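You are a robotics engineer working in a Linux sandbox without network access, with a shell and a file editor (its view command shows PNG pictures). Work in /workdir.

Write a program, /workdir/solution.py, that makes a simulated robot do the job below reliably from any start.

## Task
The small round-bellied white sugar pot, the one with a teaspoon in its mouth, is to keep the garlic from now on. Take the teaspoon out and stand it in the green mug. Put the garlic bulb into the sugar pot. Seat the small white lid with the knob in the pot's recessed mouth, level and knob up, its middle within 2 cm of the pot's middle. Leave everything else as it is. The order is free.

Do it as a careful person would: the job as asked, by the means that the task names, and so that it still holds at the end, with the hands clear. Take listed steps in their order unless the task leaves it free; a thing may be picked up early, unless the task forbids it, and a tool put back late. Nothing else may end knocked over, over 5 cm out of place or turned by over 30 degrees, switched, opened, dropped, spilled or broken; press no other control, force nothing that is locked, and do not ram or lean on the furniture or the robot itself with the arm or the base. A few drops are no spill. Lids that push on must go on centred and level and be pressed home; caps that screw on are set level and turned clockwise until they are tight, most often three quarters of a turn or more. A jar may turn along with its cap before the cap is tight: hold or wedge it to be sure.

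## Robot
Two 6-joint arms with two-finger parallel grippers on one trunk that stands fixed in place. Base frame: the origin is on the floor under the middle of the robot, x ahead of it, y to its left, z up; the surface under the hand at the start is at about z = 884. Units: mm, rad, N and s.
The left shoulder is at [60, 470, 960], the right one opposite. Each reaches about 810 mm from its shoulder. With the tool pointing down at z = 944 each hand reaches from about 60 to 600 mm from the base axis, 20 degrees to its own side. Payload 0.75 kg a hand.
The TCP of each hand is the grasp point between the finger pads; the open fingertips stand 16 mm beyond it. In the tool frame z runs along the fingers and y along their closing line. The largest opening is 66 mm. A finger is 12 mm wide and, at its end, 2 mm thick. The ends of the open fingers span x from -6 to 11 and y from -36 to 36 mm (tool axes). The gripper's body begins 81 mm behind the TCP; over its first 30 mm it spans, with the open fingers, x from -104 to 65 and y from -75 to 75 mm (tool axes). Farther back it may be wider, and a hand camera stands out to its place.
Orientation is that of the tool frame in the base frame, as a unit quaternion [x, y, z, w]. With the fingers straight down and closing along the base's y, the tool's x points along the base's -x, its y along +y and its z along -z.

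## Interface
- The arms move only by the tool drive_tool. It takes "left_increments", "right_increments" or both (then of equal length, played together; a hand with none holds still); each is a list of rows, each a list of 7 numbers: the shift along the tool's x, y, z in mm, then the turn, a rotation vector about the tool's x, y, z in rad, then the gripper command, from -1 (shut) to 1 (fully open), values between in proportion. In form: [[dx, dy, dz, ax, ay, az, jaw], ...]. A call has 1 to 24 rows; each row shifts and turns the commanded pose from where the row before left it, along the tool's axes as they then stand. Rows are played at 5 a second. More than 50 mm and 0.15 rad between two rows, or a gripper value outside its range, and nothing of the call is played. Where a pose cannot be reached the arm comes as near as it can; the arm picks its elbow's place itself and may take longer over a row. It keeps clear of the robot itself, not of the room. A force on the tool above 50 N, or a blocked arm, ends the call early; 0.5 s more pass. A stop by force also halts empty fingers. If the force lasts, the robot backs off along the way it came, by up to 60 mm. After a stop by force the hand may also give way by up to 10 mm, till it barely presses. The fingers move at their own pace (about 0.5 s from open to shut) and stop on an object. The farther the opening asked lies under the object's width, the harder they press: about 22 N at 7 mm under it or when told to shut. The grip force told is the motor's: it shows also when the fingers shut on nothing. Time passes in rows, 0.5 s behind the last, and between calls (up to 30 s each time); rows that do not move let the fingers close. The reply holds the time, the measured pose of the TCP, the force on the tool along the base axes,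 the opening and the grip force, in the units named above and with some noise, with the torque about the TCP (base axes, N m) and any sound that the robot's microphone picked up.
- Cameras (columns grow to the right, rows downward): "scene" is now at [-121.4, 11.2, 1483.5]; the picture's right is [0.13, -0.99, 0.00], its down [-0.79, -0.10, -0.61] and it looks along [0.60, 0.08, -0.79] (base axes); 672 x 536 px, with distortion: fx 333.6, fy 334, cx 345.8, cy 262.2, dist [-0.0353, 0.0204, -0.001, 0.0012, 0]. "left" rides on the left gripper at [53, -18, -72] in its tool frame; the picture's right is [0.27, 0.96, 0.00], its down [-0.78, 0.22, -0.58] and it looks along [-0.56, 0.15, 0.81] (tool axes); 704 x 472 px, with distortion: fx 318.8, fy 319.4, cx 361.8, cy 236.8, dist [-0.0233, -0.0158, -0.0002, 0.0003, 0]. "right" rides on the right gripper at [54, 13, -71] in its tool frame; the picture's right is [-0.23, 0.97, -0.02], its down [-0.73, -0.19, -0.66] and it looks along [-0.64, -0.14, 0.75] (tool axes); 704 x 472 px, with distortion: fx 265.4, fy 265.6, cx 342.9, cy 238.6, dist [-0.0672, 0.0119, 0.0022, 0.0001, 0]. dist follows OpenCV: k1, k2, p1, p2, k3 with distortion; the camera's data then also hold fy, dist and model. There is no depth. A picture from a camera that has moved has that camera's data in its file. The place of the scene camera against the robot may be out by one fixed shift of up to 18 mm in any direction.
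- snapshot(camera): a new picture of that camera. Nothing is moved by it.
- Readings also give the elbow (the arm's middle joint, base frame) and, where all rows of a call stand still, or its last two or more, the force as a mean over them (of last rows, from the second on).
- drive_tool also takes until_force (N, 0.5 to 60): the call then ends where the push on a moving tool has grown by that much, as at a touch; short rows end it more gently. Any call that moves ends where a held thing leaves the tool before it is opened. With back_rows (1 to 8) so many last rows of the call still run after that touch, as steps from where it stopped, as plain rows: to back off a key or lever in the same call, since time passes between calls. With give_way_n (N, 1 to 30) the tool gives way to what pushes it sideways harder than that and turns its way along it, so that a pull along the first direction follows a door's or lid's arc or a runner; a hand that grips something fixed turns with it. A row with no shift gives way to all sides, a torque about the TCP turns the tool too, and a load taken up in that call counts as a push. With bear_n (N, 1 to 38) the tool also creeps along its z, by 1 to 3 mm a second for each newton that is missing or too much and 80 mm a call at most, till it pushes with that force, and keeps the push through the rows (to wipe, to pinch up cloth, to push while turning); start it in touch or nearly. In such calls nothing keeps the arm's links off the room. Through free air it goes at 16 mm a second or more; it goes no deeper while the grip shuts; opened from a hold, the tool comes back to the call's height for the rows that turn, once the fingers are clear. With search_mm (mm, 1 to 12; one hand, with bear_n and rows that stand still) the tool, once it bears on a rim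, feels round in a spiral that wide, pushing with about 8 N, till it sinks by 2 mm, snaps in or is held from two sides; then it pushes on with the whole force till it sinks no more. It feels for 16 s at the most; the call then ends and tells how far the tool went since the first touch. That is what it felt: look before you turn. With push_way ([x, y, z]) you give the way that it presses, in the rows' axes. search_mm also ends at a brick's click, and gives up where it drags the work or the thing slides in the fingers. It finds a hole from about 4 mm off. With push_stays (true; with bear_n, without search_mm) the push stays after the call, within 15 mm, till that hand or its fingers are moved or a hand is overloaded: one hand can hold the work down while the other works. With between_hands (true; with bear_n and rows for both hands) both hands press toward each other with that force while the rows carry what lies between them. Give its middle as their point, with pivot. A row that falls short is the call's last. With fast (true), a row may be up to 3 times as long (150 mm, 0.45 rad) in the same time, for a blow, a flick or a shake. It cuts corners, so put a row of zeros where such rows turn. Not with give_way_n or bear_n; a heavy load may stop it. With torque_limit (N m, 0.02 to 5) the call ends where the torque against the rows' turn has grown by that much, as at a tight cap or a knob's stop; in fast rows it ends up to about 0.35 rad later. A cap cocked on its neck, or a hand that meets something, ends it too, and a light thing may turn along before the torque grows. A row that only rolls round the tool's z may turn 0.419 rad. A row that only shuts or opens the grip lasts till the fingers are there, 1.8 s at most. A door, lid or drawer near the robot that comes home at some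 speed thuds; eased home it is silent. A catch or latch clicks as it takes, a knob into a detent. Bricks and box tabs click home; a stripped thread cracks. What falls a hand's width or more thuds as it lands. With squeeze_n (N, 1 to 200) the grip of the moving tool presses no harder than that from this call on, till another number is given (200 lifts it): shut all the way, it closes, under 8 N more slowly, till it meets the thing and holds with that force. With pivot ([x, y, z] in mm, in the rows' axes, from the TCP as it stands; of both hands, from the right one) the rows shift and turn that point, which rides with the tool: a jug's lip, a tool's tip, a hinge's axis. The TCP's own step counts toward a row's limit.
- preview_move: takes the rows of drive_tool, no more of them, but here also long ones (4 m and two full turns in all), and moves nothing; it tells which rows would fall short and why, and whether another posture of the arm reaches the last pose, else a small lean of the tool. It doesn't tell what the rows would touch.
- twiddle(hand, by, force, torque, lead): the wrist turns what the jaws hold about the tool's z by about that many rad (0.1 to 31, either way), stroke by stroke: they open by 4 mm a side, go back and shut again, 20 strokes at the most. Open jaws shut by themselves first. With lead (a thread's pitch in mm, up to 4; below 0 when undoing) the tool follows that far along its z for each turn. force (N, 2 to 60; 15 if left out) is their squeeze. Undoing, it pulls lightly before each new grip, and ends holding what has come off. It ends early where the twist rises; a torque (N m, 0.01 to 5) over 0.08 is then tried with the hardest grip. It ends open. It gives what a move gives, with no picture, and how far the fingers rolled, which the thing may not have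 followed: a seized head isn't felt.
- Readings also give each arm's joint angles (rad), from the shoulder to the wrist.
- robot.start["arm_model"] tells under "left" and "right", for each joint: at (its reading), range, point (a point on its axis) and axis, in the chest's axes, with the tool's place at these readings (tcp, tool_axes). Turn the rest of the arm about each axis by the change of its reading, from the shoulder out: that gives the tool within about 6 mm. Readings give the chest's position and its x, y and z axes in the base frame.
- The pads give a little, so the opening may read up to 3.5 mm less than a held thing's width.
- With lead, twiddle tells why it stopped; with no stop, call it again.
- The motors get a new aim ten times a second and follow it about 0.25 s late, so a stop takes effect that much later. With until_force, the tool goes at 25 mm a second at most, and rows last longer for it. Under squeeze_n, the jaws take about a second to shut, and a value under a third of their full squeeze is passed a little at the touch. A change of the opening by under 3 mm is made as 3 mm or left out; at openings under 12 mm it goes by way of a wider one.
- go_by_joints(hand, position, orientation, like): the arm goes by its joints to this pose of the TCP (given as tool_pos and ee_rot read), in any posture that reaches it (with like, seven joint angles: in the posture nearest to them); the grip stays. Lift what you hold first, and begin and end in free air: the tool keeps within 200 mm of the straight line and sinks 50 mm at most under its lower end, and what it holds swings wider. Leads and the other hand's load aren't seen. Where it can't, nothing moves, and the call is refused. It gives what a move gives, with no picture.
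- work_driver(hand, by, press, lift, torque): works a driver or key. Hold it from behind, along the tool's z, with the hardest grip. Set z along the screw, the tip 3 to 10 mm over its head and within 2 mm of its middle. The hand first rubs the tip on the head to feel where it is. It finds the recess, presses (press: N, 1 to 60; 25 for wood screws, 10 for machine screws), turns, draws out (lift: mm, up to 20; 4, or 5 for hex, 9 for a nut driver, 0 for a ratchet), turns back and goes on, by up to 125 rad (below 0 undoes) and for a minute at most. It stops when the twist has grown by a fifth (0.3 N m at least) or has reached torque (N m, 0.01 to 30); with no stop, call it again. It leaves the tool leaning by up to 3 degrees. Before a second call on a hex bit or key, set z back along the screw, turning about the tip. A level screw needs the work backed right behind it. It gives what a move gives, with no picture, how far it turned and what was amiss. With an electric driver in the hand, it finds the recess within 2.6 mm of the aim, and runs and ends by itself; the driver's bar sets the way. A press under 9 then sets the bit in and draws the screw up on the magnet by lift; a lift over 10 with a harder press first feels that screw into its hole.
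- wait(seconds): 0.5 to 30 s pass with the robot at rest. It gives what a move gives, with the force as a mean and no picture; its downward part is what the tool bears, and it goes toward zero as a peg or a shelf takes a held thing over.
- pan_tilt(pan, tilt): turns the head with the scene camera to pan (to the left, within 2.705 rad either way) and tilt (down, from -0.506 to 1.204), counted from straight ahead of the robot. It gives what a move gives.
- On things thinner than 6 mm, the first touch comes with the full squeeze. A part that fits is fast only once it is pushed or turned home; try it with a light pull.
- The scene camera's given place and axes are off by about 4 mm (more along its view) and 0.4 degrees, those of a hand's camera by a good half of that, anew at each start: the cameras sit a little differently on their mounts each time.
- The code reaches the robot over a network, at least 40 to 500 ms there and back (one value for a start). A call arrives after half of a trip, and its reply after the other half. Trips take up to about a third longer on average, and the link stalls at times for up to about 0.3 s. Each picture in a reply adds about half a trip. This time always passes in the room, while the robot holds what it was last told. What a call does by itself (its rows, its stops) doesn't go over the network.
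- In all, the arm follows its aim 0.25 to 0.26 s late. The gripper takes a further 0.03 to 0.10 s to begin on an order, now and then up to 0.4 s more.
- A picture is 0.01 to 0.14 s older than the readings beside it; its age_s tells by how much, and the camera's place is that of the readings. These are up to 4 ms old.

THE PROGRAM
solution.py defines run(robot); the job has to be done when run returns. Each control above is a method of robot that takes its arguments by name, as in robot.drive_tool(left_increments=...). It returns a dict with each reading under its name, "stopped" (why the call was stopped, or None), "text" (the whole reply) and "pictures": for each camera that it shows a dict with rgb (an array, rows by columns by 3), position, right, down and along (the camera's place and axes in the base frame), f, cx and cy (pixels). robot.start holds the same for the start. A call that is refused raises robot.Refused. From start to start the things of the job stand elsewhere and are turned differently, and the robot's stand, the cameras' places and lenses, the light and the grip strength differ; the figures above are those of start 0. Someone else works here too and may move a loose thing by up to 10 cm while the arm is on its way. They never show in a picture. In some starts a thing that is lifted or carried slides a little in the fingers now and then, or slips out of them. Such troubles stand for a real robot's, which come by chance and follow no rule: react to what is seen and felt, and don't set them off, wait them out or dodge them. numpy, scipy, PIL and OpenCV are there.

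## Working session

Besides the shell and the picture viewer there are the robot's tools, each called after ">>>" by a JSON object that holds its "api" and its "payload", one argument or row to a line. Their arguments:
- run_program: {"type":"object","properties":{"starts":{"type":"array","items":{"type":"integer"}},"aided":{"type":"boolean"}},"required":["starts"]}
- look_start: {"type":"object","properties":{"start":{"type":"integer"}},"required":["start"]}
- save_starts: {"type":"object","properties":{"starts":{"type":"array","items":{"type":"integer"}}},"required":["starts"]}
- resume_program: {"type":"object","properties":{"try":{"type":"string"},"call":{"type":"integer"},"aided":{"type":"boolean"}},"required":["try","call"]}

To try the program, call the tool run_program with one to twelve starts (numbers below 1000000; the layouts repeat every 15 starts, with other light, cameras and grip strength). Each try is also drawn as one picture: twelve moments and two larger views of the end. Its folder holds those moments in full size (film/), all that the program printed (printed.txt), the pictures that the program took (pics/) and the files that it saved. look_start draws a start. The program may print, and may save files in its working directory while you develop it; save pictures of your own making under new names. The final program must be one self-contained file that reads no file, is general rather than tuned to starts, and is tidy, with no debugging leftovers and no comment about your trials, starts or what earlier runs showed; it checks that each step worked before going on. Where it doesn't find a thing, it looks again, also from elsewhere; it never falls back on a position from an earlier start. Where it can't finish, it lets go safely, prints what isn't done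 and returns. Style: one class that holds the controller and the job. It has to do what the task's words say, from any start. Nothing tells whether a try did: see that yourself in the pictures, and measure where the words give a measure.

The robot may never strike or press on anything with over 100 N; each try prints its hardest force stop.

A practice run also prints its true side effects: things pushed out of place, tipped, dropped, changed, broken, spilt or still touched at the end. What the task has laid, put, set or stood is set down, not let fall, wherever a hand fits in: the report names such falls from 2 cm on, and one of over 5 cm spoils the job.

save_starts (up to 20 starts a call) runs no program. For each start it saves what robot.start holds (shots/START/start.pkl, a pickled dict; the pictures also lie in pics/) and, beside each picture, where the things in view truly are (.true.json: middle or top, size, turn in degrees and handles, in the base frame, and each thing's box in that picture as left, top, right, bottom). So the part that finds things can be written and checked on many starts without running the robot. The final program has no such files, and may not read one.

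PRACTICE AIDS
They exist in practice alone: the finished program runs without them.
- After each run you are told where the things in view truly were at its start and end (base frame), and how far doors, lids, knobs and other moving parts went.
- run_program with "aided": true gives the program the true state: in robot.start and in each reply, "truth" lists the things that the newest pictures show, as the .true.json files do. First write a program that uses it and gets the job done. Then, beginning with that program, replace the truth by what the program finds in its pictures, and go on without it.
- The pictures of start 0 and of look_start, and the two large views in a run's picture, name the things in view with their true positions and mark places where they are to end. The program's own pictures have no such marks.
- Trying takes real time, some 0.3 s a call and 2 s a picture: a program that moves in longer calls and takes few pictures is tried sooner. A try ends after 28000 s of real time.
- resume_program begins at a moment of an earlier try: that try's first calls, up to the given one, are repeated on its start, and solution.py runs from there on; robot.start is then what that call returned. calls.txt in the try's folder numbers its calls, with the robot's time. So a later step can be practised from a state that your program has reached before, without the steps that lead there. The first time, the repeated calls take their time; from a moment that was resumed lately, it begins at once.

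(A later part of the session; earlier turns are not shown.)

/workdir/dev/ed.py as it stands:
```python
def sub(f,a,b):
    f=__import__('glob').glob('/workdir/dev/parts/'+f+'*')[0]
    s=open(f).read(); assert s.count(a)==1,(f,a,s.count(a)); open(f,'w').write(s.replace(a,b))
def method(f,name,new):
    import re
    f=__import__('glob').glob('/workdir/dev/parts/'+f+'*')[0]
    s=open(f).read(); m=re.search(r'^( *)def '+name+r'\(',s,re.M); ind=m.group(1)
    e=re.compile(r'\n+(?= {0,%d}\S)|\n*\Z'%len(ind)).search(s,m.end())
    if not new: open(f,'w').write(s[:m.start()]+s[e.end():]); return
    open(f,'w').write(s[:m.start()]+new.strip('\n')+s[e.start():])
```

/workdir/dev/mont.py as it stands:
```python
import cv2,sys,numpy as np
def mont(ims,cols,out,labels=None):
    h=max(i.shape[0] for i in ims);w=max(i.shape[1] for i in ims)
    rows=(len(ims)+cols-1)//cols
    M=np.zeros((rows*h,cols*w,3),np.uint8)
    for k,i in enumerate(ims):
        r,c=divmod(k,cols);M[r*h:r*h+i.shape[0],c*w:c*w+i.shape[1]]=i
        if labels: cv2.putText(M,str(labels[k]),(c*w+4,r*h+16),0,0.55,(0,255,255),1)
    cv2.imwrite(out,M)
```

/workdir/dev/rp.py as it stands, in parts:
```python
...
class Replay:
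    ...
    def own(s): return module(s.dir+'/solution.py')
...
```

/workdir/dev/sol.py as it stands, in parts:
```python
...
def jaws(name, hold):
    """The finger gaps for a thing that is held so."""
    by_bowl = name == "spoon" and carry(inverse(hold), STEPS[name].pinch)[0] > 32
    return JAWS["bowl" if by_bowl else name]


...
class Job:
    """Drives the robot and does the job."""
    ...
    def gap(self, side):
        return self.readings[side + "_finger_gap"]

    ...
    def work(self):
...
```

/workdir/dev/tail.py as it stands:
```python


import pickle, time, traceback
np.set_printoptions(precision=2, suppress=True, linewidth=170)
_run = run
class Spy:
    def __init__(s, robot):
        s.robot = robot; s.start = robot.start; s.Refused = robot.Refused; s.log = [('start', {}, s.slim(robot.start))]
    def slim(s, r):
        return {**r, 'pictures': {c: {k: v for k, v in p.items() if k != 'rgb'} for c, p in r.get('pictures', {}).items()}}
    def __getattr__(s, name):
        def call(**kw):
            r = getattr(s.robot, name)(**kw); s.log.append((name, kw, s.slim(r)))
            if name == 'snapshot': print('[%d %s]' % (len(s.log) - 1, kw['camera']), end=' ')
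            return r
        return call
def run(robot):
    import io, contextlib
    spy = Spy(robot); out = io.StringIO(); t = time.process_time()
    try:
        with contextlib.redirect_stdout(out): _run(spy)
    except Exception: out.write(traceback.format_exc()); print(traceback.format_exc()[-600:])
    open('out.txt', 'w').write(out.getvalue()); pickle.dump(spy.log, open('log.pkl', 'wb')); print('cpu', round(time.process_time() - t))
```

>>> {"api": "run_program", "payload": {
  "starts": [30,32,34,35,38,39,41,43],
  "aided": true
}}

```text
start 30: the program ran to its end; ended at 170 s after 94 calls; force stops 0; side effects: teaspoon is still touched; picture: runs/019_start30/film.png
truly, at the start (base frame, mm): teaspoon middle [390.0, 26.0, 953.0], turned -73.0 degrees; garlic bulb middle [349.0, 197.0, 909.0], turned -63.0 degrees; sugar bowl middle [390.0, 26.0, 916.0], turned -73.0 degrees; sugar bowl lid middle [360.0, -178.0, 902.0], turned 7.0 degrees; mug middle [484.0, 171.0, 930.0], turned 84.0 degrees; dial middle [532.0, -191.0, 931.0], turned to 0.0 degrees (shut 0.0, open 355.0); kitchen timer middle [532.0, -191.0, 901.0], turned -123.0 degrees
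truly, at the end (base frame, mm): teaspoon middle [376.0, -75.0, 895.0], turned -21.0 degrees; mug top [482.0, 154.0, 891.0], turned 84.0 degrees; garlic bulb middle [349.0, 197.0, 909.0], turned -63.0 degrees; sugar bowl middle [390.0, 26.0, 916.0], turned -73.0 degrees; sugar bowl lid middle [360.0, -178.0, 902.0], turned 7.0 degrees; kitchen timer middle [532.0, -191.0, 901.0], turned -123.0 degrees; dial middle [532.0, -191.0, 931.0], turned to 0.0 degrees (shut 0.0, open 355.0); mug middle [484.0, 171.0, 930.0], turned 84.0 degrees; dish cloth middle [706.0, 6.0, 887.0], its own corners [[568.0, 119.0, 889.0], [590.0, -123.0, 887.0], [835.0, -104.0, 887.0], [814.0, 139.0, 888.0]], 100% lying open; left hot plate heat dial middle [626.0, 521.0, 926.0], turned to 210.0 degrees (shut 210.0, open 0.0); kitchen scale middle [713.0, -329.0, 911.0], turned -87.0 degrees; right hot plate heat dial middle [638.0, 297.0, 926.0], turned to 210.0 degrees (shut 210.0, open 0.0)
truly, parts that move: dial turns from 0 (shut) to 355 (open) degrees: 0 at the start, 0 to 0 on the way, 0 at the end; right hot plate heat dial turns from 210 (shut) to 0 (open) degrees: 210 at the start, 210 to 210 on the way, 210 at the end; left hot plate heat dial turns from 210 (shut) to 0 (open) degrees: 210 at the start, 210 to 210 on the way, 210 at the end; kitchen scale tare button slides from 0 (shut) to 1 (open) mm: -0 at the start, -0 to -0 on the way, -0 at the end; left unit top drawer slides from 0 (shut) to 371 (open) mm: 0 at the start, 0 to 0 on the way, 0 at the end
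rk
    self.bring(name)
    ~~~~~~~~~~^^^^^^
  File "solution.py", line 1380, in bring
    self.free_hands()
    ~~~~~~~~~~~~~~~^^
  File "solution.py", line 1358, in free_hands
    self.lay_down(name, side)
    ~~~~~~~~~~~~~^^^^^^^^^^^^
  File "solution.py", line 1352, in lay_down
    self.set_down(name, side, goal, rise - 17)
    ~~~~~~~~~~~~~^^^^^^^^^^^^^^^^^^^^^^^^^^^^^
  File "solution.py", line 1333, in set_down
    self.set_gap(side, self.gap(side) + step.loosen)
                                        ^^^^^^^^^^^
AttributeError: 'types.SimpleNamespace' object has no attribute 'loosen'

cpu 25

start 32: the program ran to its end; ended at 234 s after 101 calls; force stops 0; side effects: teaspoon is still touched; picture: runs/019_start32/film.png
truly, at the start (base frame, mm): teaspoon middle [483.0, -42.0, 997.0], turned -102.0 degrees; mug top [605.0, 85.0, 932.0], turned 59.0 degrees; garlic bulb middle [500.0, 75.0, 951.0], turned 117.0 degrees; sugar bowl middle [483.0, -42.0, 958.0], turned -102.0 degrees; sugar bowl lid middle [529.0, -262.0, 943.0], turned -57.0 degrees; mug middle [615.0, 100.0, 973.0], turned 59.0 degrees
truly, at the end (base frame, mm): teaspoon middle [508.0, -150.0, 937.0], turned 1.0 degrees; garlic bulb middle [500.0, 75.0, 951.0], turned 117.0 degrees; sugar bowl middle [483.0, -42.0, 958.0], turned -102.0 degrees; sugar bowl lid middle [529.0, -262.0, 943.0], turned -57.0 degrees; mug middle [615.0, 100.0, 973.0], turned 59.0 degrees; dish cloth middle [789.0, -110.0, 927.0], its own corners [[661.0, 26.0, 930.0], [652.0, -229.0, 927.0], [910.0, -241.0, 928.0], [919.0, 14.0, 929.0]], 100% lying open; kitchen scale middle [712.0, -476.0, 953.0], turned -69.0 degrees; right hot plate heat dial middle [757.0, 201.0, 969.0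], turned to 210.0 degrees (shut 210.0, open 0.0); kitchen scale tare button middle [619.0, -583.0, 949.0], slid to -0.0 (shut 0.0, open 2.0)
truly, parts that move: dial turns from 0 (shut) to 355 (open) degrees: 0 at the start, 0 to 0 on the way, 0 at the end; kitchen scale tare button slides from 0 (shut) to 2 (open) mm: -0 at the start, -0 to -0 on the way, -0 at the end; right hot plate heat dial turns from 210 (shut) to 0 (open) degrees: 210 at the start, 210 to 210 on the way, 210 at the end; left hot plate heat dial turns from 210 (shut) to 0 (open) degrees: 210 at the start, 210 to 210 on the way, 210 at the end; left unit top drawer slides from 0 (shut) to 389 (open) mm: 0 at the start, 0 to 0 on the way, 0 at the end
rk
    self.bring(name)
    ~~~~~~~~~~^^^^^^
  File "solution.py", line 1380, in bring
    self.free_hands()
    ~~~~~~~~~~~~~~~^^
  File "solution.py", line 1358, in free_hands
    self.lay_down(name, side)
    ~~~~~~~~~~~~~^^^^^^^^^^^^
  File "solution.py", line 1352, in lay_down
    self.set_down(name, side, goal, rise - 17)
    ~~~~~~~~~~~~~^^^^^^^^^^^^^^^^^^^^^^^^^^^^^
  File "solution.py", line 1333, in set_down
    self.set_gap(side, self.gap(side) + step.loosen)
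                                        ^^^^^^^^^^^
AttributeError: 'types.SimpleNamespace' object has no attribute 'loosen'

cpu 34

start 34: the program ran to its end; ended at 344 s after 181 calls; force stops 0; side effects: the hand isn't clear of teaspoon; picture: runs/019_start34/film.png
truly, at the start (base frame, mm): teaspoon middle [386.0, -27.0, 978.0], turned -92.0 degrees; mug top [497.0, 162.0, 915.0], turned -82.0 degrees; garlic bulb middle [333.0, 193.0, 933.0], turned 104.0 degrees; sugar bowl middle [386.0, -28.0, 940.0], turned -92.0 degrees; sugar bowl lid middle [338.0, -301.0, 926.0], turned -76.0 degrees; mug middle [499.0, 144.0, 955.0], turned -82.0 degrees; dial middle [578.0, -251.0, 955.0], turned to 0.0 degrees (shut 0.0, open 355.0); kitchen timer middle [578.0, -251.0, 925.0], turned -67.0 degrees; right hot plate heat dial middle [635.0, 226.0, 951.0], turned to 210.0 degrees (shut 210.0, open 0.0)
truly, at the end (base frame, mm): teaspoon middle [393.0, 3.0, 969.0], turned -108.0 degrees; garlic bulb middle [333.0, 193.0, 933.0], turned 104.0 degrees; sugar bowl middle [386.0, -28.0, 940.0], turned -92.0 degrees; sugar bowl lid middle [338.0, -301.0, 926.0], turned -76.0 degrees; mug middle [499.0, 144.0, 955.0], turned -82.0 degrees; right hot plate heat dial middle [635.0, 226.0, 951.0], turned to 210.0 degrees (shut 210.0, open 0.0); dish cloth middle [666.0, -80.0, 911.0], its own corners [[540.0, 52.0, 914.0], [532.0, -197.0, 911.0], [783.0, -207.0, 911.0], [792.0, 42.0, 912.0]], 100% lying open; left hot plate heat dial middle [643.0, 456.0, 951.0], turned to 210.0 degrees (shut 210.0, open 0.0); hot plate middle [780.0, 336.0, 950.0], turned -92.0 degrees; dial middle [591.0, -235.0, 955.0], turned to 0.2 degrees (shut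 0.0, open 355.0); kitchen timer middle [591.0, -235.0, 925.0], turned -67.0 degrees; casserole lid middle [790.0, 450.0, 1127.0], turned -2.0 degrees; casserole middle [790.0, 450.0, 1048.0], turned -2.0 degrees
truly, parts that move: dial turns from 0 (shut) to 355 (open) degrees: 0 at the start, 0 to 0.2 on the way, 0.2 at the end; right hot plate heat dial turns from 210 (shut) to 0 (open) degrees: 210 at the start, 210 to 210 on the way, 210 at the end; left hot plate heat dial turns from 210 (shut) to 0 (open) degrees: 210 at the start, 210 to 210 on the way, 210 at the end; kitchen scale tare button slides from 0 (shut) to 2 (open) mm: -0 at the start, -0 to -0 on the way, -0 at the end; left unit top drawer slides from 0 (shut) to 380 (open) mm: 0 at the start, 0 to 0 on the way, 0 at the end
t).work()
    ~~~~~~~~~~~~~~~^^
  File "solution.py", line 1400, in work
    self.bring(name)
    ~~~~~~~~~~^^^^^^
  File "solution.py", line 1388, in bring
    self.deliver(name, side)
    ~~~~~~~~~~~~^^^^^^^^^^^^
  File "solution.py", line 1307, in deliver
    return self.set_down(name, side, goal, step.rise - 18)
           ~~~~~~~~~~~~~^^^^^^^^^^^^^^^^^^^^^^^^^^^^^^^^^^
  File "solution.py", line 1333, in set_down
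    self.set_gap(side, self.gap(side) + step.loosen)
                                        ^^^^^^^^^^^
AttributeError: 'types.SimpleNamespace' object has no attribute 'loosen'

cpu 60

start 35: the program ran to its end; ended at 170 s after 95 calls; force stops 0; side effects: teaspoon is still touched; picture: runs/019_start35/film.png
truly, at the start (base frame, mm): teaspoon middle [477.0, 46.0, 978.0], turned -95.0 degrees; mug top [503.0, 188.0, 915.0], turned -22.0 degrees; garlic bulb middle [419.0, 273.0, 933.0], turned -64.0 degrees; sugar bowl middle [477.0, 46.0, 940.0], turned -95.0 degrees; sugar bowl lid middle [530.0, -229.0, 926.0], turned -63.0 degrees; mug middle [519.0, 182.0, 955.0], turned -22.0 degrees
truly, at the end (base frame, mm): teaspoon middle [456.0, 122.0, 919.0], turned -179.0 degrees; garlic bulb middle [419.0, 273.0, 933.0], turned -64.0 degrees; sugar bowl middle [478.0, 45.0, 940.0], turned -95.0 degrees; sugar bowl lid middle [530.0, -229.0, 926.0], turned -63.0 degrees; mug middle [519.0, 182.0, 955.0], turned -22.0 degrees; right hot plate heat dial middle [723.0, 303.0, 951.0], turned to 210.0 degrees (shut 210.0, open 0.0); dish cloth middle [783.0, 3.0, 911.0], its own corners [[645.0, 124.0, 913.0], [659.0, -125.0, 911.0], [912.0, -113.0, 911.0], [897.0, 135.0, 912.0]], 100% lying open; kitchen timer middle [698.0, -176.0, 925.0], turned -71.0 degrees; dial middle [698.0, -176.0, 955.0], turned to 0.0 degrees (shut 0.0, open 355.0); kitchen scale tare button middle [658.0, -408.0, 932.0], slid to -0.0 (shut 0.0, open 2.0)
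truly, parts that move: dial turns from 0 (shut) to 355 (open) degrees: 0 at the start, 0 to 0 on the way, 0 at the end; kitchen scale tare button slides from 0 (shut) to 2 (open) mm: -0 at the start, -0 to -0 on the way, -0 at the end; right hot plate heat dial turns from 210 (shut) to 0 (open) degrees: 210 at the start, 210 to 210 on the way, 210 at the end; left hot plate heat dial turns from 210 (shut) to 0 (open) degrees: 210 at the start, 210 to 210 on the way, 210 at the end; left unit top drawer slides from 0 (shut) to 380 (open) mm: 0 at the start, 0 to 0 on the way, 0 at the end
rk
    self.bring(name)
    ~~~~~~~~~~^^^^^^
  File "solution.py", line 1380, in bring
    self.free_hands()
    ~~~~~~~~~~~~~~~^^
  File "solution.py", line 1358, in free_hands
    self.lay_down(name, side)
    ~~~~~~~~~~~~~^^^^^^^^^^^^
  File "solution.py", line 1352, in lay_down
    self.set_down(name, side, goal, rise - 17)
    ~~~~~~~~~~~~~^^^^^^^^^^^^^^^^^^^^^^^^^^^^^
  File "solution.py", line 1333, in set_down
    self.set_gap(side, self.gap(side) + step.loosen)
                                        ^^^^^^^^^^^
AttributeError: 'types.SimpleNamespace' object has no attribute 'loosen'

cpu 29

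start 38: the program ran to its end; ended at 238 s after 124 calls; force stops 0; side effects: teaspoon is still touched; picture: runs/019_start38/film.png
truly, at the start (base frame, mm): teaspoon middle [424.0, -20.0, 965.0], turned -79.0 degrees; mug top [543.0, 121.0, 902.0], turned 13.0 degrees; garlic bulb middle [433.0, 195.0, 921.0], turned -171.0 degrees; sugar bowl middle [424.0, -20.0, 927.0], turned -79.0 degrees; sugar bowl lid middle [377.0, -165.0, 913.0], turned 151.0 degrees; mug middle [560.0, 125.0, 942.0], turned 13.0 degrees; dial middle [578.0, -228.0, 942.0], turned to 0.0 degrees (shut 0.0, open 355.0); kitchen timer middle [578.0, -228.0, 912.0], turned -44.0 degrees
truly, at the end (base frame, mm): teaspoon middle [410.0, 78.0, 911.0], turned -1.0 degrees; garlic bulb middle [433.0, 195.0, 921.0], turned -171.0 degrees; sugar bowl middle [420.0, -23.0, 927.0], turned -80.0 degrees; sugar bowl lid middle [377.0, -165.0, 913.0], turned 151.0 degrees; mug middle [560.0, 126.0, 942.0], turned 13.0 degrees; right hot plate heat dial middle [656.0, 243.0, 938.0], turned to 210.0 degrees (shut 210.0, open 0.0); dish cloth middle [722.0, -49.0, 898.0], its own corners [[585.0, 65.0, 901.0], [606.0, -177.0, 898.0], [851.0, -159.0, 899.0], [831.0, 84.0, 900.0]], 100% lying open; kitchen timer middle [578.0, -228.0, 912.0], turned -44.0 degrees; dial middle [578.0, -228.0, 942.0], turned to 0.0 degrees (shut 0.0, open 355.0); kitchen scale tare button middle [599.0, -447.0, 919.0], slid to -0.0 (shut 0.0, open 1.0)
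truly, parts that move: dial turns from 0 (shut) to 355 (open) degrees: 0 at the start, 0 to 0 on the way, 0 at the end; right hot plate heat dial turns from 210 (shut) to 0 (open) degrees: 210 at the start, 210 to 210 on the way, 210 at the end; left hot plate heat dial turns from 210 (shut) to 0 (open) degrees: 210 at the start, 210 to 210 on the way, 210 at the end; kitchen scale tare button slides from 0 (shut) to 1 (open) mm: -0 at the start, -0 to -0 on the way, -0 at the end; left unit top drawer slides from 0 (shut) to 371 (open) mm: 0 at the start, 0 to 0 on the way, 0 at the end
rk
    self.bring(name)
    ~~~~~~~~~~^^^^^^
  File "solution.py", line 1380, in bring
    self.free_hands()
    ~~~~~~~~~~~~~~~^^
  File "solution.py", line 1358, in free_hands
    self.lay_down(name, side)
    ~~~~~~~~~~~~~^^^^^^^^^^^^
  File "solution.py", line 1352, in lay_down
    self.set_down(name, side, goal, rise - 17)
    ~~~~~~~~~~~~~^^^^^^^^^^^^^^^^^^^^^^^^^^^^^
  File "solution.py", line 1333, in set_down
    self.set_gap(side, self.gap(side) + step.loosen)
                                        ^^^^^^^^^^^
AttributeError: 'types.SimpleNamespace' object has no attribute 'loosen'

cpu 44

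start 39: the program ran to its end; ended at 309 s after 124 calls; force stops 0; side effects: teaspoon is still touched; picture: runs/019_start39/film.png
truly, at the start (base frame, mm): teaspoon middle [472.0, -16.0, 973.0], turned -84.0 degrees; mug top [542.0, 199.0, 910.0], turned -11.0 degrees; garlic bulb middle [444.0, 147.0, 928.0], turned -178.0 degrees; sugar bowl middle [472.0, -16.0, 935.0], turned -84.0 degrees; sugar bowl lid middle [491.0, -192.0, 921.0], turned 123.0 degrees; mug middle [559.0, 195.0, 950.0], turned -11.0 degrees; dial middle [609.0, -224.0, 950.0], turned to 0.0 degrees (shut 0.0, open 355.0); kitchen timer middle [609.0, -224.0, 920.0], turned -91.0 degrees
truly, at the end (base frame, mm): teaspoon middle [531.0, 204.0, 978.0], turned -22.0 degrees; mug top [542.0, 199.0, 910.0], turned -11.0 degrees; garlic bulb middle [444.0, 147.0, 928.0], turned -178.0 degrees; sugar bowl middle [495.0, 1.0, 935.0], turned -85.0 degrees; sugar bowl lid middle [491.0, -192.0, 921.0], turned 123.0 degrees; mug middle [559.0, 195.0, 950.0], turned -11.0 degrees; right hot plate heat dial middle [737.0, 245.0, 946.0], turned to 210.0 degrees (shut 210.0, open 0.0); left hot plate heat dial middle [746.0, 475.0, 946.0], turned to 210.0 degrees (shut 210.0, open 0.0); dial middle [609.0, -224.0, 950.0], turned to 0.0 degrees (shut 0.0, open 355.0); dish cloth middle [777.0, -59.0, 905.0], its own corners [[648.0, 71.0, 908.0], [646.0, -179.0, 906.0], [899.0, -183.0, 906.0], [900.0, 66.0, 907.0]], 100% lying open; kitchen timer middle [609.0, -224.0, 920.0], turned -91.0 degrees; hot plate middle [883.0, 354.0, 945.0], turned -92.0 degrees
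truly, parts that move: dial turns from 0 (shut) to 355 (open) degrees: 0 at the start, 0 to 0 on the way, 0 at the end; kitchen scale tare button slides from 0 (shut) to 2 (open) mm: -0 at the start, -0 to -0 on the way, -0 at the end; right hot plate heat dial turns from 210 (shut) to 0 (open) degrees: 210 at the start, 210 to 210 on the way, 210 at the end; left hot plate heat dial turns from 210 (shut) to 0 (open) degrees: 210 at the start, 210 to 210 on the way, 210 at the end; left unit top drawer slides from 0 (shut) to 380 (open) mm: 63.8 at the start, 63.8 to 63.8 on the way, 63.8 at the end
t).work()
    ~~~~~~~~~~~~~~~^^
  File "solution.py", line 1400, in work
    self.bring(name)
    ~~~~~~~~~~^^^^^^
  File "solution.py", line 1388, in bring
    self.deliver(name, side)
    ~~~~~~~~~~~~^^^^^^^^^^^^
  File "solution.py", line 1307, in deliver
    return self.set_down(name, side, goal, step.rise - 18)
           ~~~~~~~~~~~~~^^^^^^^^^^^^^^^^^^^^^^^^^^^^^^^^^^
  File "solution.py", line 1333, in set_down
    self.set_gap(side, self.gap(side) + step.loosen)
                                        ^^^^^^^^^^^
AttributeError: 'types.SimpleNamespace' object has no attribute 'loosen'

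cpu 62

start 41: the program ran to its end; ended at 209 s after 99 calls; force stops 0; side effects: teaspoon is still touched; picture: runs/019_start41/film.png
truly, at the start (base frame, mm): teaspoon middle [375.0, -7.0, 962.0], turned -91.0 degrees; mug top [451.0, 276.0, 900.0], turned 120.0 degrees; garlic bulb middle [430.0, 121.0, 918.0], turned -174.0 degrees; sugar bowl middle [375.0, -7.0, 925.0], turned -91.0 degrees; sugar bowl lid middle [361.0, -164.0, 910.0], turned 125.0 degrees; mug middle [443.0, 291.0, 939.0], turned 120.0 degrees; dial middle [521.0, -221.0, 940.0], turned to 0.0 degrees (shut 0.0, open 355.0); kitchen timer middle [521.0, -221.0, 910.0], turned -79.0 degrees
truly, at the end (base frame, mm): teaspoon middle [454.0, 282.0, 973.0], turned -109.0 degrees; mug top [451.0, 276.0, 900.0], turned 120.0 degrees; garlic bulb middle [431.0, 121.0, 918.0], turned -174.0 degrees; sugar bowl middle [375.0, -7.0, 925.0], turned -91.0 degrees; sugar bowl lid middle [361.0, -164.0, 910.0], turned 125.0 degrees; mug middle [443.0, 291.0, 939.0], turned 120.0 degrees; right hot plate heat dial middle [655.0, 230.0, 935.0], turned to 210.0 degrees (shut 210.0, open 0.0); left hot plate heat dial middle [678.0, 455.0, 935.0], turned to 210.0 degrees (shut 210.0, open 0.0); hot plate middle [804.0, 328.0, 934.0], turned -96.0 degrees; casserole middle [822.0, 440.0, 1031.0], turned -6.0 degrees; dial middle [521.0, -221.0, 940.0], turned to 0.0 degrees (shut 0.0, open 355.0); casserole lid middle [822.0, 440.0, 1108.0], turned -6.0 degrees; kitchen timer middle [521.0, -221.0, 910.0], turned -79.0 degrees; dish cloth middle [676.0, -70.0, 896.0], its own corners [[557.0, 65.0, 898.0], [540.0, -179.0, 896.0], [787.0, -199.0, 896.0], [804.0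, 45.0, 897.0]], 100% lying open
truly, parts that move: dial turns from 0 (shut) to 355 (open) degrees: 0 at the start, 0 to 0 on the way, 0 at the end; right hot plate heat dial turns from 210 (shut) to 0 (open) degrees: 210 at the start, 210 to 210 on the way, 210 at the end; kitchen scale tare button slides from 0 (shut) to 1 (open) mm: -0 at the start, -0 to -0 on the way, -0 at the end; left hot plate heat dial turns from 210 (shut) to 0 (open) degrees: 210 at the start, 210 to 210 on the way, 210 at the end; left unit top drawer slides from 0 (shut) to 373 (open) mm: 0 at the start, 0 to 0 on the way, 0 at the end
t).work()
    ~~~~~~~~~~~~~~~^^
  File "solution.py", line 1400, in work
    self.bring(name)
    ~~~~~~~~~~^^^^^^
  File "solution.py", line 1388, in bring
    self.deliver(name, side)
    ~~~~~~~~~~~~^^^^^^^^^^^^
  File "solution.py", line 1307, in deliver
    return self.set_down(name, side, goal, step.rise - 18)
           ~~~~~~~~~~~~~^^^^^^^^^^^^^^^^^^^^^^^^^^^^^^^^^^
  File "solution.py", line 1333, in set_down
    self.set_gap(side, self.gap(side) + step.loosen)
                                        ^^^^^^^^^^^
AttributeError: 'types.SimpleNamespace' object has no attribute 'loosen'

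cpu 24

start 43: the program ran to its end; ended at 542 s after 257 calls; force stops 0; side effects: none; picture: runs/019_start43/film.png
truly, at the start (base frame, mm): teaspoon middle [473.0, -32.0, 956.0], turned -80.0 degrees; mug top [558.0, 206.0, 894.0], turned -69.0 degrees; garlic bulb middle [443.0, 117.0, 912.0], turned -59.0 degrees; sugar bowl middle [473.0, -33.0, 918.0], turned -80.0 degrees; sugar bowl lid middle [430.0, -296.0, 904.0], turned 42.0 degrees; mug middle [564.0, 189.0, 933.0], turned -69.0 degrees; dial middle [644.0, -251.0, 933.0], turned to 0.0 degrees (shut 0.0, open 355.0); kitchen timer middle [644.0, -251.0, 904.0], turned -112.0 degrees
truly, at the end (base frame, mm): teaspoon middle [477.0, -9.0, 941.0], turned -99.0 degrees; mug top [558.0, 206.0, 894.0], turned -69.0 degrees; garlic bulb middle [443.0, 117.0, 912.0], turned -59.0 degrees; sugar bowl middle [473.0, -32.0, 918.0], turned -80.0 degrees; sugar bowl lid middle [430.0, -296.0, 904.0], turned 42.0 degrees; mug middle [564.0, 189.0, 933.0], turned -69.0 degrees; right hot plate heat dial middle [736.0, 201.0, 929.0], turned to 210.0 degrees (shut 210.0, open 0.0); left hot plate heat dial middle [759.0, 423.0, 929.0], turned to 210.0 degrees (shut 210.0, open 0.0); hot plate middle [884.0, 298.0, 928.0], turned -96.0 degrees; dish cloth middle [757.0, -97.0, 890.0], its own corners [[639.0, 37.0, 892.0], [623.0, -206.0, 890.0], [868.0, -225.0, 890.0], [884.0, 17.0, 891.0]], 100% lying open; casserole middle [901.0, 408.0, 1024.0], turned -6.0 degrees; casserole lid middle [901.0, 408.0, 1100.0], turned -6.0 degrees; dial middle [644.0, -251.0, 933.0], turned to 0.0 degrees (shut 0.0, open 355.0); kitchen timer middle [644.0, -251.0, 904.0], turned -112.0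 degrees
truly, parts that move: dial turns from 0 (shut) to 355 (open) degrees: 0 at the start, 0 to 0 on the way, 0 at the end; kitchen scale tare button slides from 0 (shut) to 1 (open) mm: -0 at the start, -0 to -0 on the way, -0 at the end; right hot plate heat dial turns from 210 (shut) to 0 (open) degrees: 210 at the start, 210 to 210 on the way, 210 at the end; left hot plate heat dial turns from 210 (shut) to 0 (open) degrees: 210 at the start, 210 to 210 on the way, 210 at the end; left unit top drawer slides from 0 (shut) to 370 (open) mm: 0 at the start, 0 to 0 on the way, 0 at the end
t).work()
    ~~~~~~~~~~~~~~~^^
  File "solution.py", line 1400, in work
    self.bring(name)
    ~~~~~~~~~~^^^^^^
  File "solution.py", line 1388, in bring
    self.deliver(name, side)
    ~~~~~~~~~~~~^^^^^^^^^^^^
  File "solution.py", line 1307, in deliver
    return self.set_down(name, side, goal, step.rise - 18)
           ~~~~~~~~~~~~~^^^^^^^^^^^^^^^^^^^^^^^^^^^^^^^^^^
  File "solution.py", line 1333, in set_down
    self.set_gap(side, self.gap(side) + step.loosen)
                                        ^^^^^^^^^^^
AttributeError: 'types.SimpleNamespace' object has no attribute 'loosen'

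cpu 93
```

```bash
cd /workdir/dev; python - <<'E'
from ed import *
sub('60','self.gap(side) + step.loosen','self.gap(side) + jaws(name, thing.hold).loosen')
E
sed -i 's/print(traceback.format_exc()\[-600:\])/print(traceback.format_exc()[-150:])/' tail.py
grep -oh "\bstep\.[a-z]*\|STEPS\[[a-z\"]*\]\.[a-z]*\|gaps\.[a-z]*" parts/*.py | sed 's/.*\.//' | sort | uniq -c | tr '\n' ' '; cd ..; for s in 34 43 39; do echo "#### $s"; sed 's/\[\([0-9]*\) \(left\|right\|scene\)\] */\1 /g' runs/019_start$s/out.txt | sed -n '/DROP/,/Traceback/p' | grep -v "check \|settled\|measure pot\|measure mug" | cut -c1-150; done
```

```text
      5 core      16 goal       1 least       1 loosen       5 pinch       5 rise       2 width #### 34
DROP spoon 4 23 [406.3    2.63 106.84] pot [388.93 -29.97] gap 0.0
Starting over with the spoon: let go
== spoon 108.5
  recognise spoon [('worktop', 0.18), ('pot', 0.34), ('rim', 0.34)] [366.88 -50.26  59.59] tilt 2.9
78 lead spoon [526.3   50.63 915.84]
81 83 85 recognise spoon [('worktop', 0.58), ('mug', 0.12)] [556.13 -16.3    0.41] tilt 0.6
truth (array([393.  ,   3.  ,  61.16]), 51, -108.0) call 85
  grip right lean 35 [ 33.16  54.85  34.74  30.24  70.16 123.43]
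88 measure spoon right [556.22 -14.57 908.25] [0.09 1.73] 0.43
91 measure spoon right [561.72 -14.82 908.25] [5.59 1.48] 0.39
Starting over with the spoon: the spoon is not where it was
== spoon 183.5
99 101 103 recognise spoon [('worktop', 0.67)] [558.92 -82.    12.97] tilt 175.6
truth (array([393.  ,   3.  ,  61.16]), 51, -108.0) call 103
  grip right lean 34 [ 35.03  49.79  42.77  25.61  62.79 -71.18]
105 measure spoon right [557.9  -80.21 920.81] [-1.02  1.79] 0.57
108 measure spoon right [558.34 -81.05 921.54] [-0.92  0.06] 0.57
  grip right lean 34 [ 35.39  49.44  43.4   25.06  61.81 -72.83]
113 measure spoon right [559.78 -71.52 921.98] [-0.18  8.27] 0.57
  grip right lean 34 [ 36.09  51.18  40.09  24.4   62.97 -71.38]
117 measure spoon right [559.62 -67.28 921.99] [-0.15  4.07] 0.5
120 measure spoon right [559.26 -66.97 922.22] [-0.51  2.05] 0.59
  gap 0.0
130 Starting over with the spoon: the fingers missed the spoon
== spoon 247.3
139 141 143 recognise spoon [('worktop', 0.63)] [559.57 -98.85  13.21] tilt 168.2
truth (array([393.  ,   3.  ,  61.16]), 51, -108.0) call 143
  grip right lean 38 [ 21.35  43.81  56.26  39.33  74.33 115.81]
145 measure spoon right [558.72 -92.47 921.05] [-0.85  6.38] 0.35
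Starting over with the spoon: the spoon is not where it was
== spoon 281.5
151 153 155 recognise spoon [('worktop', 0.57)] [559.51 -94.89  12.24] tilt 171.9
truth (array([393.  ,   3.  ,  61.16]), 51, -108.0) call 155
  grip right lean 41 [ 21.66  39.15  66.59  43.66  63.53 108.11]
157 measure spoon right [558.52 -96.46 920.08] [-0.98 -1.57] 0.33
160 measure spoon right [558.61 -95.32 920.08] [-0.89 -0.42] 0.32
  gap 0.0
175 hold 0.17 [  8.95  -0.18 -17.91  -0.92  32.44   2.48] 0.0
  hold 0.2 [-1.74  1.45  2.98 21.53  6.15 22.4 ] 0.0
  set lean 75 z 70.12608572813542
Traceback (most recent call last):
#### 43
DROP spoon 3 23 [489.3    6.79 104.44] pot [476.15 -26.27] gap 0.0
Starting over with the spoon: let go
== spoon 118.8
  recognise spoon [('worktop', 0.2), ('pot', 0.36), ('rim', 0.37)] [479.64 -53.5   56.45] tilt 2.9
80 lead spoon [357.3  216.79 895.42]
83 85 87 recognise spoon [('worktop', 0.4)] [373.65 193.78  12.43] tilt 176.1
truth (array([477.  ,  -9.  ,  53.58]), 44, -99.0) call 87
  grip left lean 38 [ 18.53   8.96 120.04  49.56  52.07  75.94]
90 measure spoon left [380.28 193.77 899.85] [ 6.63 -0.01] 0.28
Starting over with the spoon: the spoon is not where it was
== spoon 189.8
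96 98 100 recognise spoon [('worktop', 0.48)] [360.39 127.41  13.65] tilt 175.3
truth (array([477.  ,  -9.  ,  53.58]), 44, -99.0) call 100
  grip left lean 39 [ 28.14  14.04 112.64  49.37  52.1   80.79]
102 measure spoon left [360.83 131.62 901.06] [0.44 4.22] 0.11
Starting over with the spoon: the spoon is not where it was
== spoon 221.4
108 110 112 recognise spoon [('worktop', 0.43)] [366.32  76.87  12.15] tilt 172.2
truth (array([477.  ,  -9.  ,  53.58]), 44, -99.0) call 112
  grip left lean 43 [ 32.76  19.44 106.46  54.88  50.24  78.02]
114 measure spoon left [372.93  76.77 899.57] [ 6.61 -0.1 ] 0.52
  grip left lean 43 [ 32.25  20.29 105.05  54.4   50.9   78.3 ]
118 measure spoon left [373.    70.76 899.57] [ 0.05 -6.17] 0.45
Starting over with the spoon: the spoon is not where it was
== spoon 257.0
124 126 128 recognise spoon [('worktop', 0.48)] [366.19 101.98  10.8 ] tilt 177.9
truth (array([477.  ,  -9.  ,  53.58]), 44, -99.0) call 128
  grip left lean 18 [ 60.77  43.93  53.69 -15.46  92.34 -33.08]
130 measure spoon left [369.96 111.28 898.22] [3.78 9.3 ] 0.63
  grip left lean 17 [ 57.01  44.57  52.5   -9.96  96.58 -38.45]
133 measure spoon left [374.14 116.2  898.22] [4.12 4.68] 0.52
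136 measure spoon left [374.17 119.67 898.55] [3.97 6.78] 0.5
  grip left lean 16 [ 56.34  44.36  52.63  -8.93  95.96 -39.85]
140 measure spoon left [375.08 116.09 898.55] [ 0.86 -5.43] 0.45
Starting over with the spoon: the spoon is not where it was
== spoon 299.6
145 147 149 recognise spoon [('worktop', 0.46)] [373.82 141.67  10.8 ] tilt 173.5
truth (array([477.  ,  -9.  ,  53.58]), 44, -99.0) call 149
  grip left lean 21 [ 56.69  43.41  55.71 -13.51  97.53 -37.33]
151 measure spoon left [374.77 136.29 898.22] [ 0.95 -5.38] 0.55
  grip left lean 21 [ 56.36  42.91  56.64 -13.6   97.04 -37.56]
154 measure spoon left [375.88 136.61 898.21] [1.16 1.43] 0.5
157 measure spoon left [375.65 139.85 898.07] [0.66 4.87] 0.52
  gap 0.0
165 Starting over with the spoon: the fingers missed the spoon
== spoon 346.2
175 177 179 recognise spoon [('worktop', 0.43)] [374.81 153.9   11.48] tilt 172.9
truth (array([477.  ,  -9.  ,  53.58]), 44, -99.0) call 179
  grip left lean 22 [ 55.79  41.86  58.76 -13.58  96.83 -37.85]
181 measure spoon left [377.44 154.65 898.9 ] [2.63 0.76] 0.46
184 measure spoon left [376.6  152.96 898.9 ] [ 1.79 -0.94] 0.5
  gap 0.0
194 Starting over with the spoon: the fingers missed the spoon
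== spoon 399.2
204 206 208 recognise spoon [('worktop', 0.4)] [376.49 174.06  11.59] tilt 174.7
truth (array([477.  ,  -9.  ,  53.58]), 44, -99.0) call 208
  grip left lean 30 [ 55.82  44.04  57.17 -17.61 103.19 -39.63]
210 measure spoon left [380.   171.69 899.01] [ 3.51 -2.37] 0.44
Starting over with the spoon: the spoon is not where it was
== spoon 438.3
215 217 219 recognise spoon [('worktop', 0.41)] [378.28 213.39   0.45] tilt 3.0
truth (array([477.  ,  -9.  ,  53.58]), 44, -99.0) call 219
  grip left lean 36 [ 53.18  34.4   76.9  -24.31  95.14 -35.94]
221 measure spoon left [380.73 217.63 887.86] [2.45 4.23] 0.5
224 measure spoon left [384.96 220.7  887.86] [4.22 3.12] 0.36
Starting over with the spoon: the spoon is not where it was
== spoon 472.8
233 235 237 recognise spoon [('worktop', 0.43)] [374.1  183.53  11.93] tilt 177.2
truth (array([477.  ,  -9.  ,  53.58]), 44, -99.0) call 237
  grip left lean 36 [ 21.37   8.57 119.32  47.19  48.61  75.13]
239 measure spoon left [377.13 183.62 899.34] [3.03 0.1 ] 0.35
242 measure spoon left [377.74 182.74 899.34] [ 3.64 -0.79] 0.33
  gap 0.0
252 hold 0.09 [-28.42  -0.33  12.7   -5.03 -36.81  -1.02] 0.0
  hold 0.25 [-30.43  -7.64  13.55  61.17 -29.2   71.76] 0.0
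  set lean 35 z 78.08792183143464
Traceback (most recent call last):
#### 39
DROP spoon 3 23 [496.86  18.4  107.69] pot [474.61 -22.21] gap 1.7
Starting over with the spoon: let go
== spoon 143.0
  recognise pot [('worktop', 0.82)] [497.86  -6.66   0.01] tilt 0.0
  recognise spoon [('worktop', 0.18), ('pot', 0.36), ('rim', 0.36)] [482.93 -35.58  57.44] tilt 3.2
93 lead spoon [418.86 -35.6  910.66]
  recognise spoon [('worktop', 0.39), ('pot', 0.39), ('rim', 0.36)] [470.98  32.    59.25] tilt 57.3
  recognise spoon [('worktop', 0.33), ('pot', 0.57), ('rim', 0.37)] [478.23  17.19  49.08] tilt 47.3
truth (array([478.  ,  20.  ,  57.34]), 47, -66.0) call 105
  grip left lean 19 [ 41.34  35.69  52.55  11.33  77.81 157.77]
108 measure spoon left [478.03  15.89 951.74] [-0.2 -1.3] 0.6
111 measure spoon left [477.37  19.04 952.54] [-0.48  1.95] 0.57
  gap 7.3
120 hold 0.58 [-1.71  0.25  3.06  2.19  0.51  3.97] 7.3
  set lean 46 z 78.10690425796065
Traceback (most recent call last):
```

```bash
cd /workdir; cat dev/rp.py dev/pm.py; for s in 34 43 39; do sed -n '/DROP/,/lead/p' runs/019_start$s/out.txt | grep -o "\[[0-9]* \(left\|right\)\]" | tr '\n' ' '; echo; done
```

```text
import pickle,glob,cv2,numpy as np,sys,importlib.util
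from mont import mont
np.set_printoptions(precision=2,suppress=True,linewidth=170)
def module(path):
    sp=importlib.util.spec_from_file_location('m',path);m=importlib.util.module_from_spec(sp);sp.loader.exec_module(m);return m
def current():
    open('/workdir/dev/sol.py','w').write(''.join(open(f).read() for f in sorted(glob.glob('/workdir/dev/parts/*.py'))));return module('/workdir/dev/sol.py')
class End(BaseException): pass
class Replay:
    class Refused(Exception): pass
    def __init__(s,run,stop=10**9):
        s.dir=glob.glob(f'/workdir/runs/{run}*')[0];s.all=pickle.load(open(s.dir+'/log.pkl','rb'));s.start=s.all[0][2];s.log=s.all[:1];s.stop=stop
        s.files=dict(zip([k for k,l in enumerate(s.all) if l[0]=='snapshot'],sorted((f for f in glob.glob(s.dir+'/pics/*.png') if '/000_' not in f),key=lambda f:int(f.split('/')[-1].split('_')[0]))))
    def own(s): return module(s.dir+'/solution.py')
    def reply(s,k):
        r=s.all[k][2]
        for p in r.get('pictures',{}).values(): p['rgb']=cv2.imread(s.files[k])[:,:,::-1]
        return r
    def __getattr__(s,name):
        def call(**kw):
            k=len(s.log)
            if k>=len(s.all) or k>s.stop or s.all[k][0]!=name: raise End(k)
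            s.log.append(s.all[k]);return s.reply(k)
        return call
    def view(s,job,k,**kw):
        for l in s.all[1:k]:
            if 'left_tool_pos' in l[2]: job.readings.update(l[2])
        s.log=s.all[:k];s.stop=10**9;return job.look(s.all[k][1]['camera'],**kw)
def img(v): return np.frombuffer(v.photo[0],np.uint8).reshape(v.photo[1])[:,:,::-1].copy()
import sys,glob,cv2
sys.path.insert(0,'/workdir/dev')
from mont import mont
d=glob.glob(f'/workdir/runs/{sys.argv[1]}*')[0];cols=int(sys.argv[2]);F=sorted(f for f in glob.glob(d+'/pics/*.png') if '/000_' not in f)
import pickle
L=pickle.load(open(d+'/log.pkl','rb'));idx=[k for k,l in enumerate(L) if l[0]=='snapshot']
M=dict(zip(idx,F));want=[]
for a in sys.argv[3:]:
    if '-' in a: lo,hi=map(int,a.split('-'));want+=[k for k in idx if lo<=k<=hi]
    else: want.append(int(a))
w=min(704,1800//cols)
mont([cv2.resize(i:=cv2.imread(M[k]),(w,w*i.shape[0]//i.shape[1]),interpolation=cv2.INTER_AREA) for k in want],cols,'/workdir/dev/m0.png',want)
[72 left] [74 left] [76 left] 
[74 left] [76 left] [78 left] 
[79 right] [81 right] [83 right] [87 left] [89 left] [91 left] 
```

```bash
cd /workdir; python dev/pm.py 019_start34 3 72 74 76; cp dev/m0.png dev/m1.png; python dev/pm.py 019_start43 3 74 76 78; python -c "
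import cv2,numpy as np
cv2.imwrite('/workdir/dev/m0.png',np.vstack([cv2.imread('/workdir/dev/m1.png'),cv2.imread('/workdir/dev/m0.png')]))"
```

```text
(no output)
```

View /workdir/dev/m0.png

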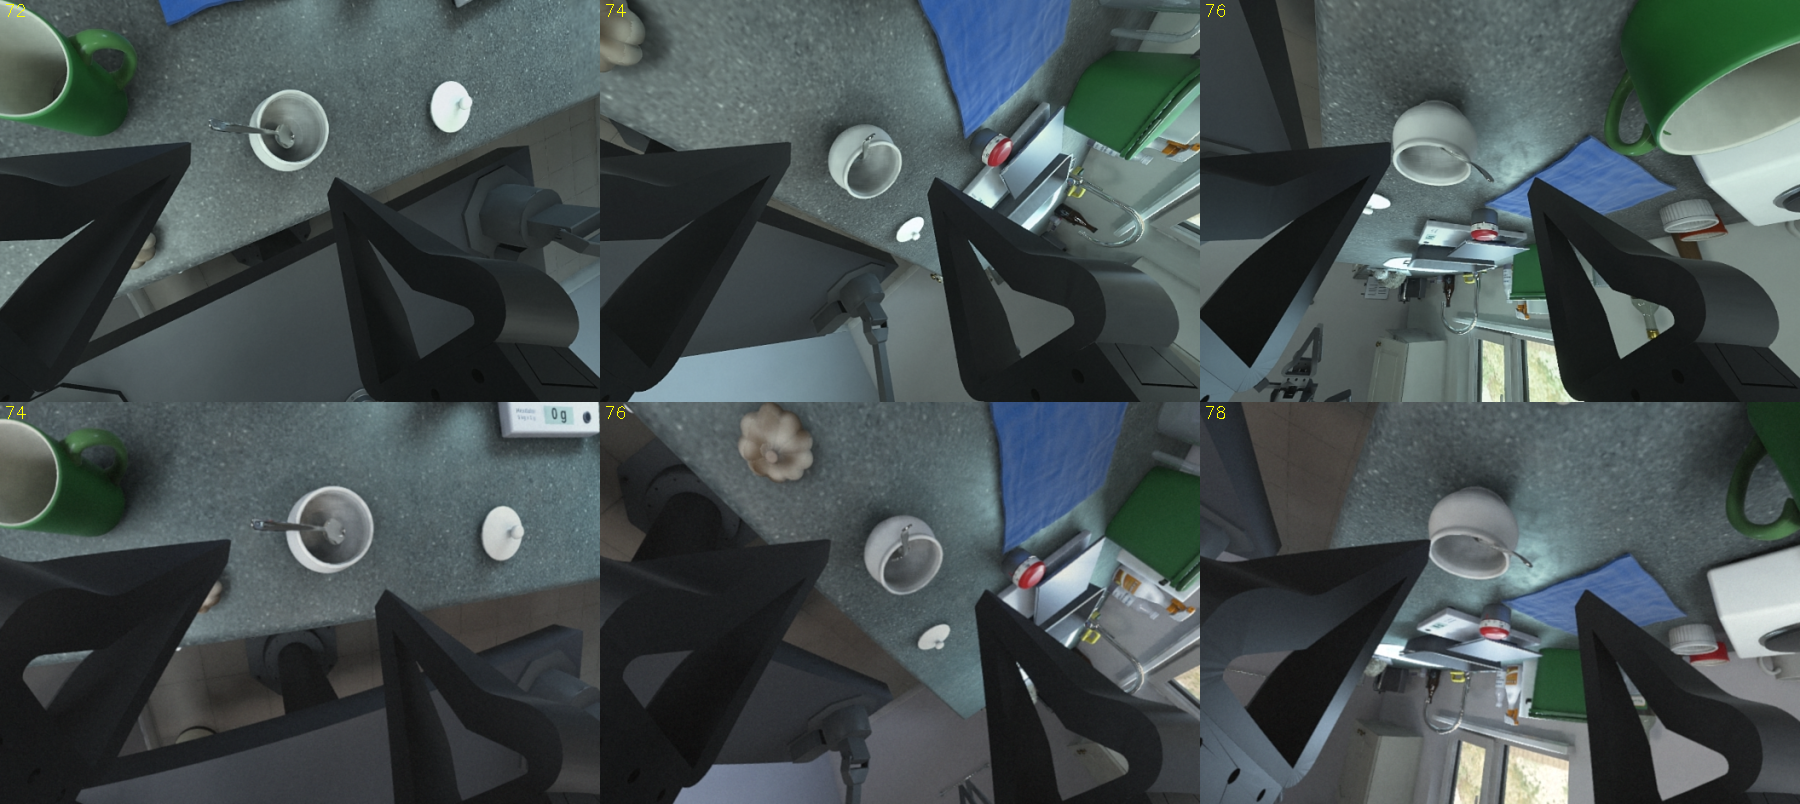

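```bash
cd /workdir/dev; mkdir -p cases; cat > dump.py <<'E'
# replays runs with their own code and dumps every recognise() call
from rp import *
import re,io,contextlib,os
KEY={'lid':'sugar bowl lid','garlic':'garlic bulb','spoon':'teaspoon','pot':'sugar bowl','mug':'mug'}
for run in sys.argv[2:]:
  for d in sorted(glob.glob(f'/workdir/runs/{run}*/')):
    tag=d.split('/')[-2]
    if not os.path.exists(d+'log.pkl'): continue
    R=Replay(tag+'/../'+tag) if 0 else Replay.__new__(Replay)
    R.dir=d;R.all=pickle.load(open(d+'log.pkl','rb'));R.start=R.all[0][2];R.log=R.all[:1];R.stop=10**9
    R.files=dict(zip([k for k,l in enumerate(R.all) if l[0]=='snapshot'],sorted((f for f in glob.glob(d+'pics/*.png') if '/000_' not in f),key=lambda f:int(f.split('/')[-1].split('_')[0]))))
    M=R.own();drops=[(int(a),int(b)) for a,b in re.findall(r'DROP \w+ (\d+) (\d+)',open(d+'out.txt').read())]
    class G:
        def uniform(s,*a): k,n=drops.pop(0);return (k+.5)/(n-4)
    M.RNG=G();rec=M.Job.recognise;n=[0]
    def recognise(self,name,views,place,radius):
        if name in sys.argv[1].split(','):
            T={}
            for l in R.log:
                for t in l[2].get('truth',[]):
                    if 'centre' in t: T[t['name']]=t
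            st={k:v for k,v in vars(self).items() if k not in('robot','readings','things','first_scene')}
            st['things']={k:M.Record(**{**vars(t),'views':[]}) for k,t in self.things.items()}
            vs=[M.Record(**{**vars(v),'marks':None,'free':np.uint8(v.free)}) for v in views]
            pickle.dump((st,name,vs,place,radius,T),open(f'cases/{name}_{tag}_{len(R.log)-1:03}.pkl','wb'));n[0]+=1
        return rec(self,name,views,place,radius)
    M.Job.recognise=recognise
    try:
        with contextlib.redirect_stdout(io.StringIO()): M.Job(R).work()
    except (End,Exception) as e: pass
    print(tag,n[0],len(R.log),len(R.all),flush=True)
E
(timeout 570 python dump.py spoon 019 > mc1.txt 2>&1 & timeout 570 python dump.py spoon 017 015 > mc2.txt 2>&1; wait); cat mc1.txt mc2.txt
```

```text
019_start30 2 95 95
019_start32 3 102 102
019_start34 6 182 182
019_start35 2 96 96
019_start38 3 125 125
019_start39 4 125 125
019_start41 2 100 100
019_start43 11 258 258
017_start15 4 258 299
017_start17 4 283 283
017_start20 4 136 136
017_start21 3 110 110
017_start23 4 226 226
017_start26 5 274 274
015_start0 1 458 458
015_start4 1 423 423
015_start5 1 543 543
```

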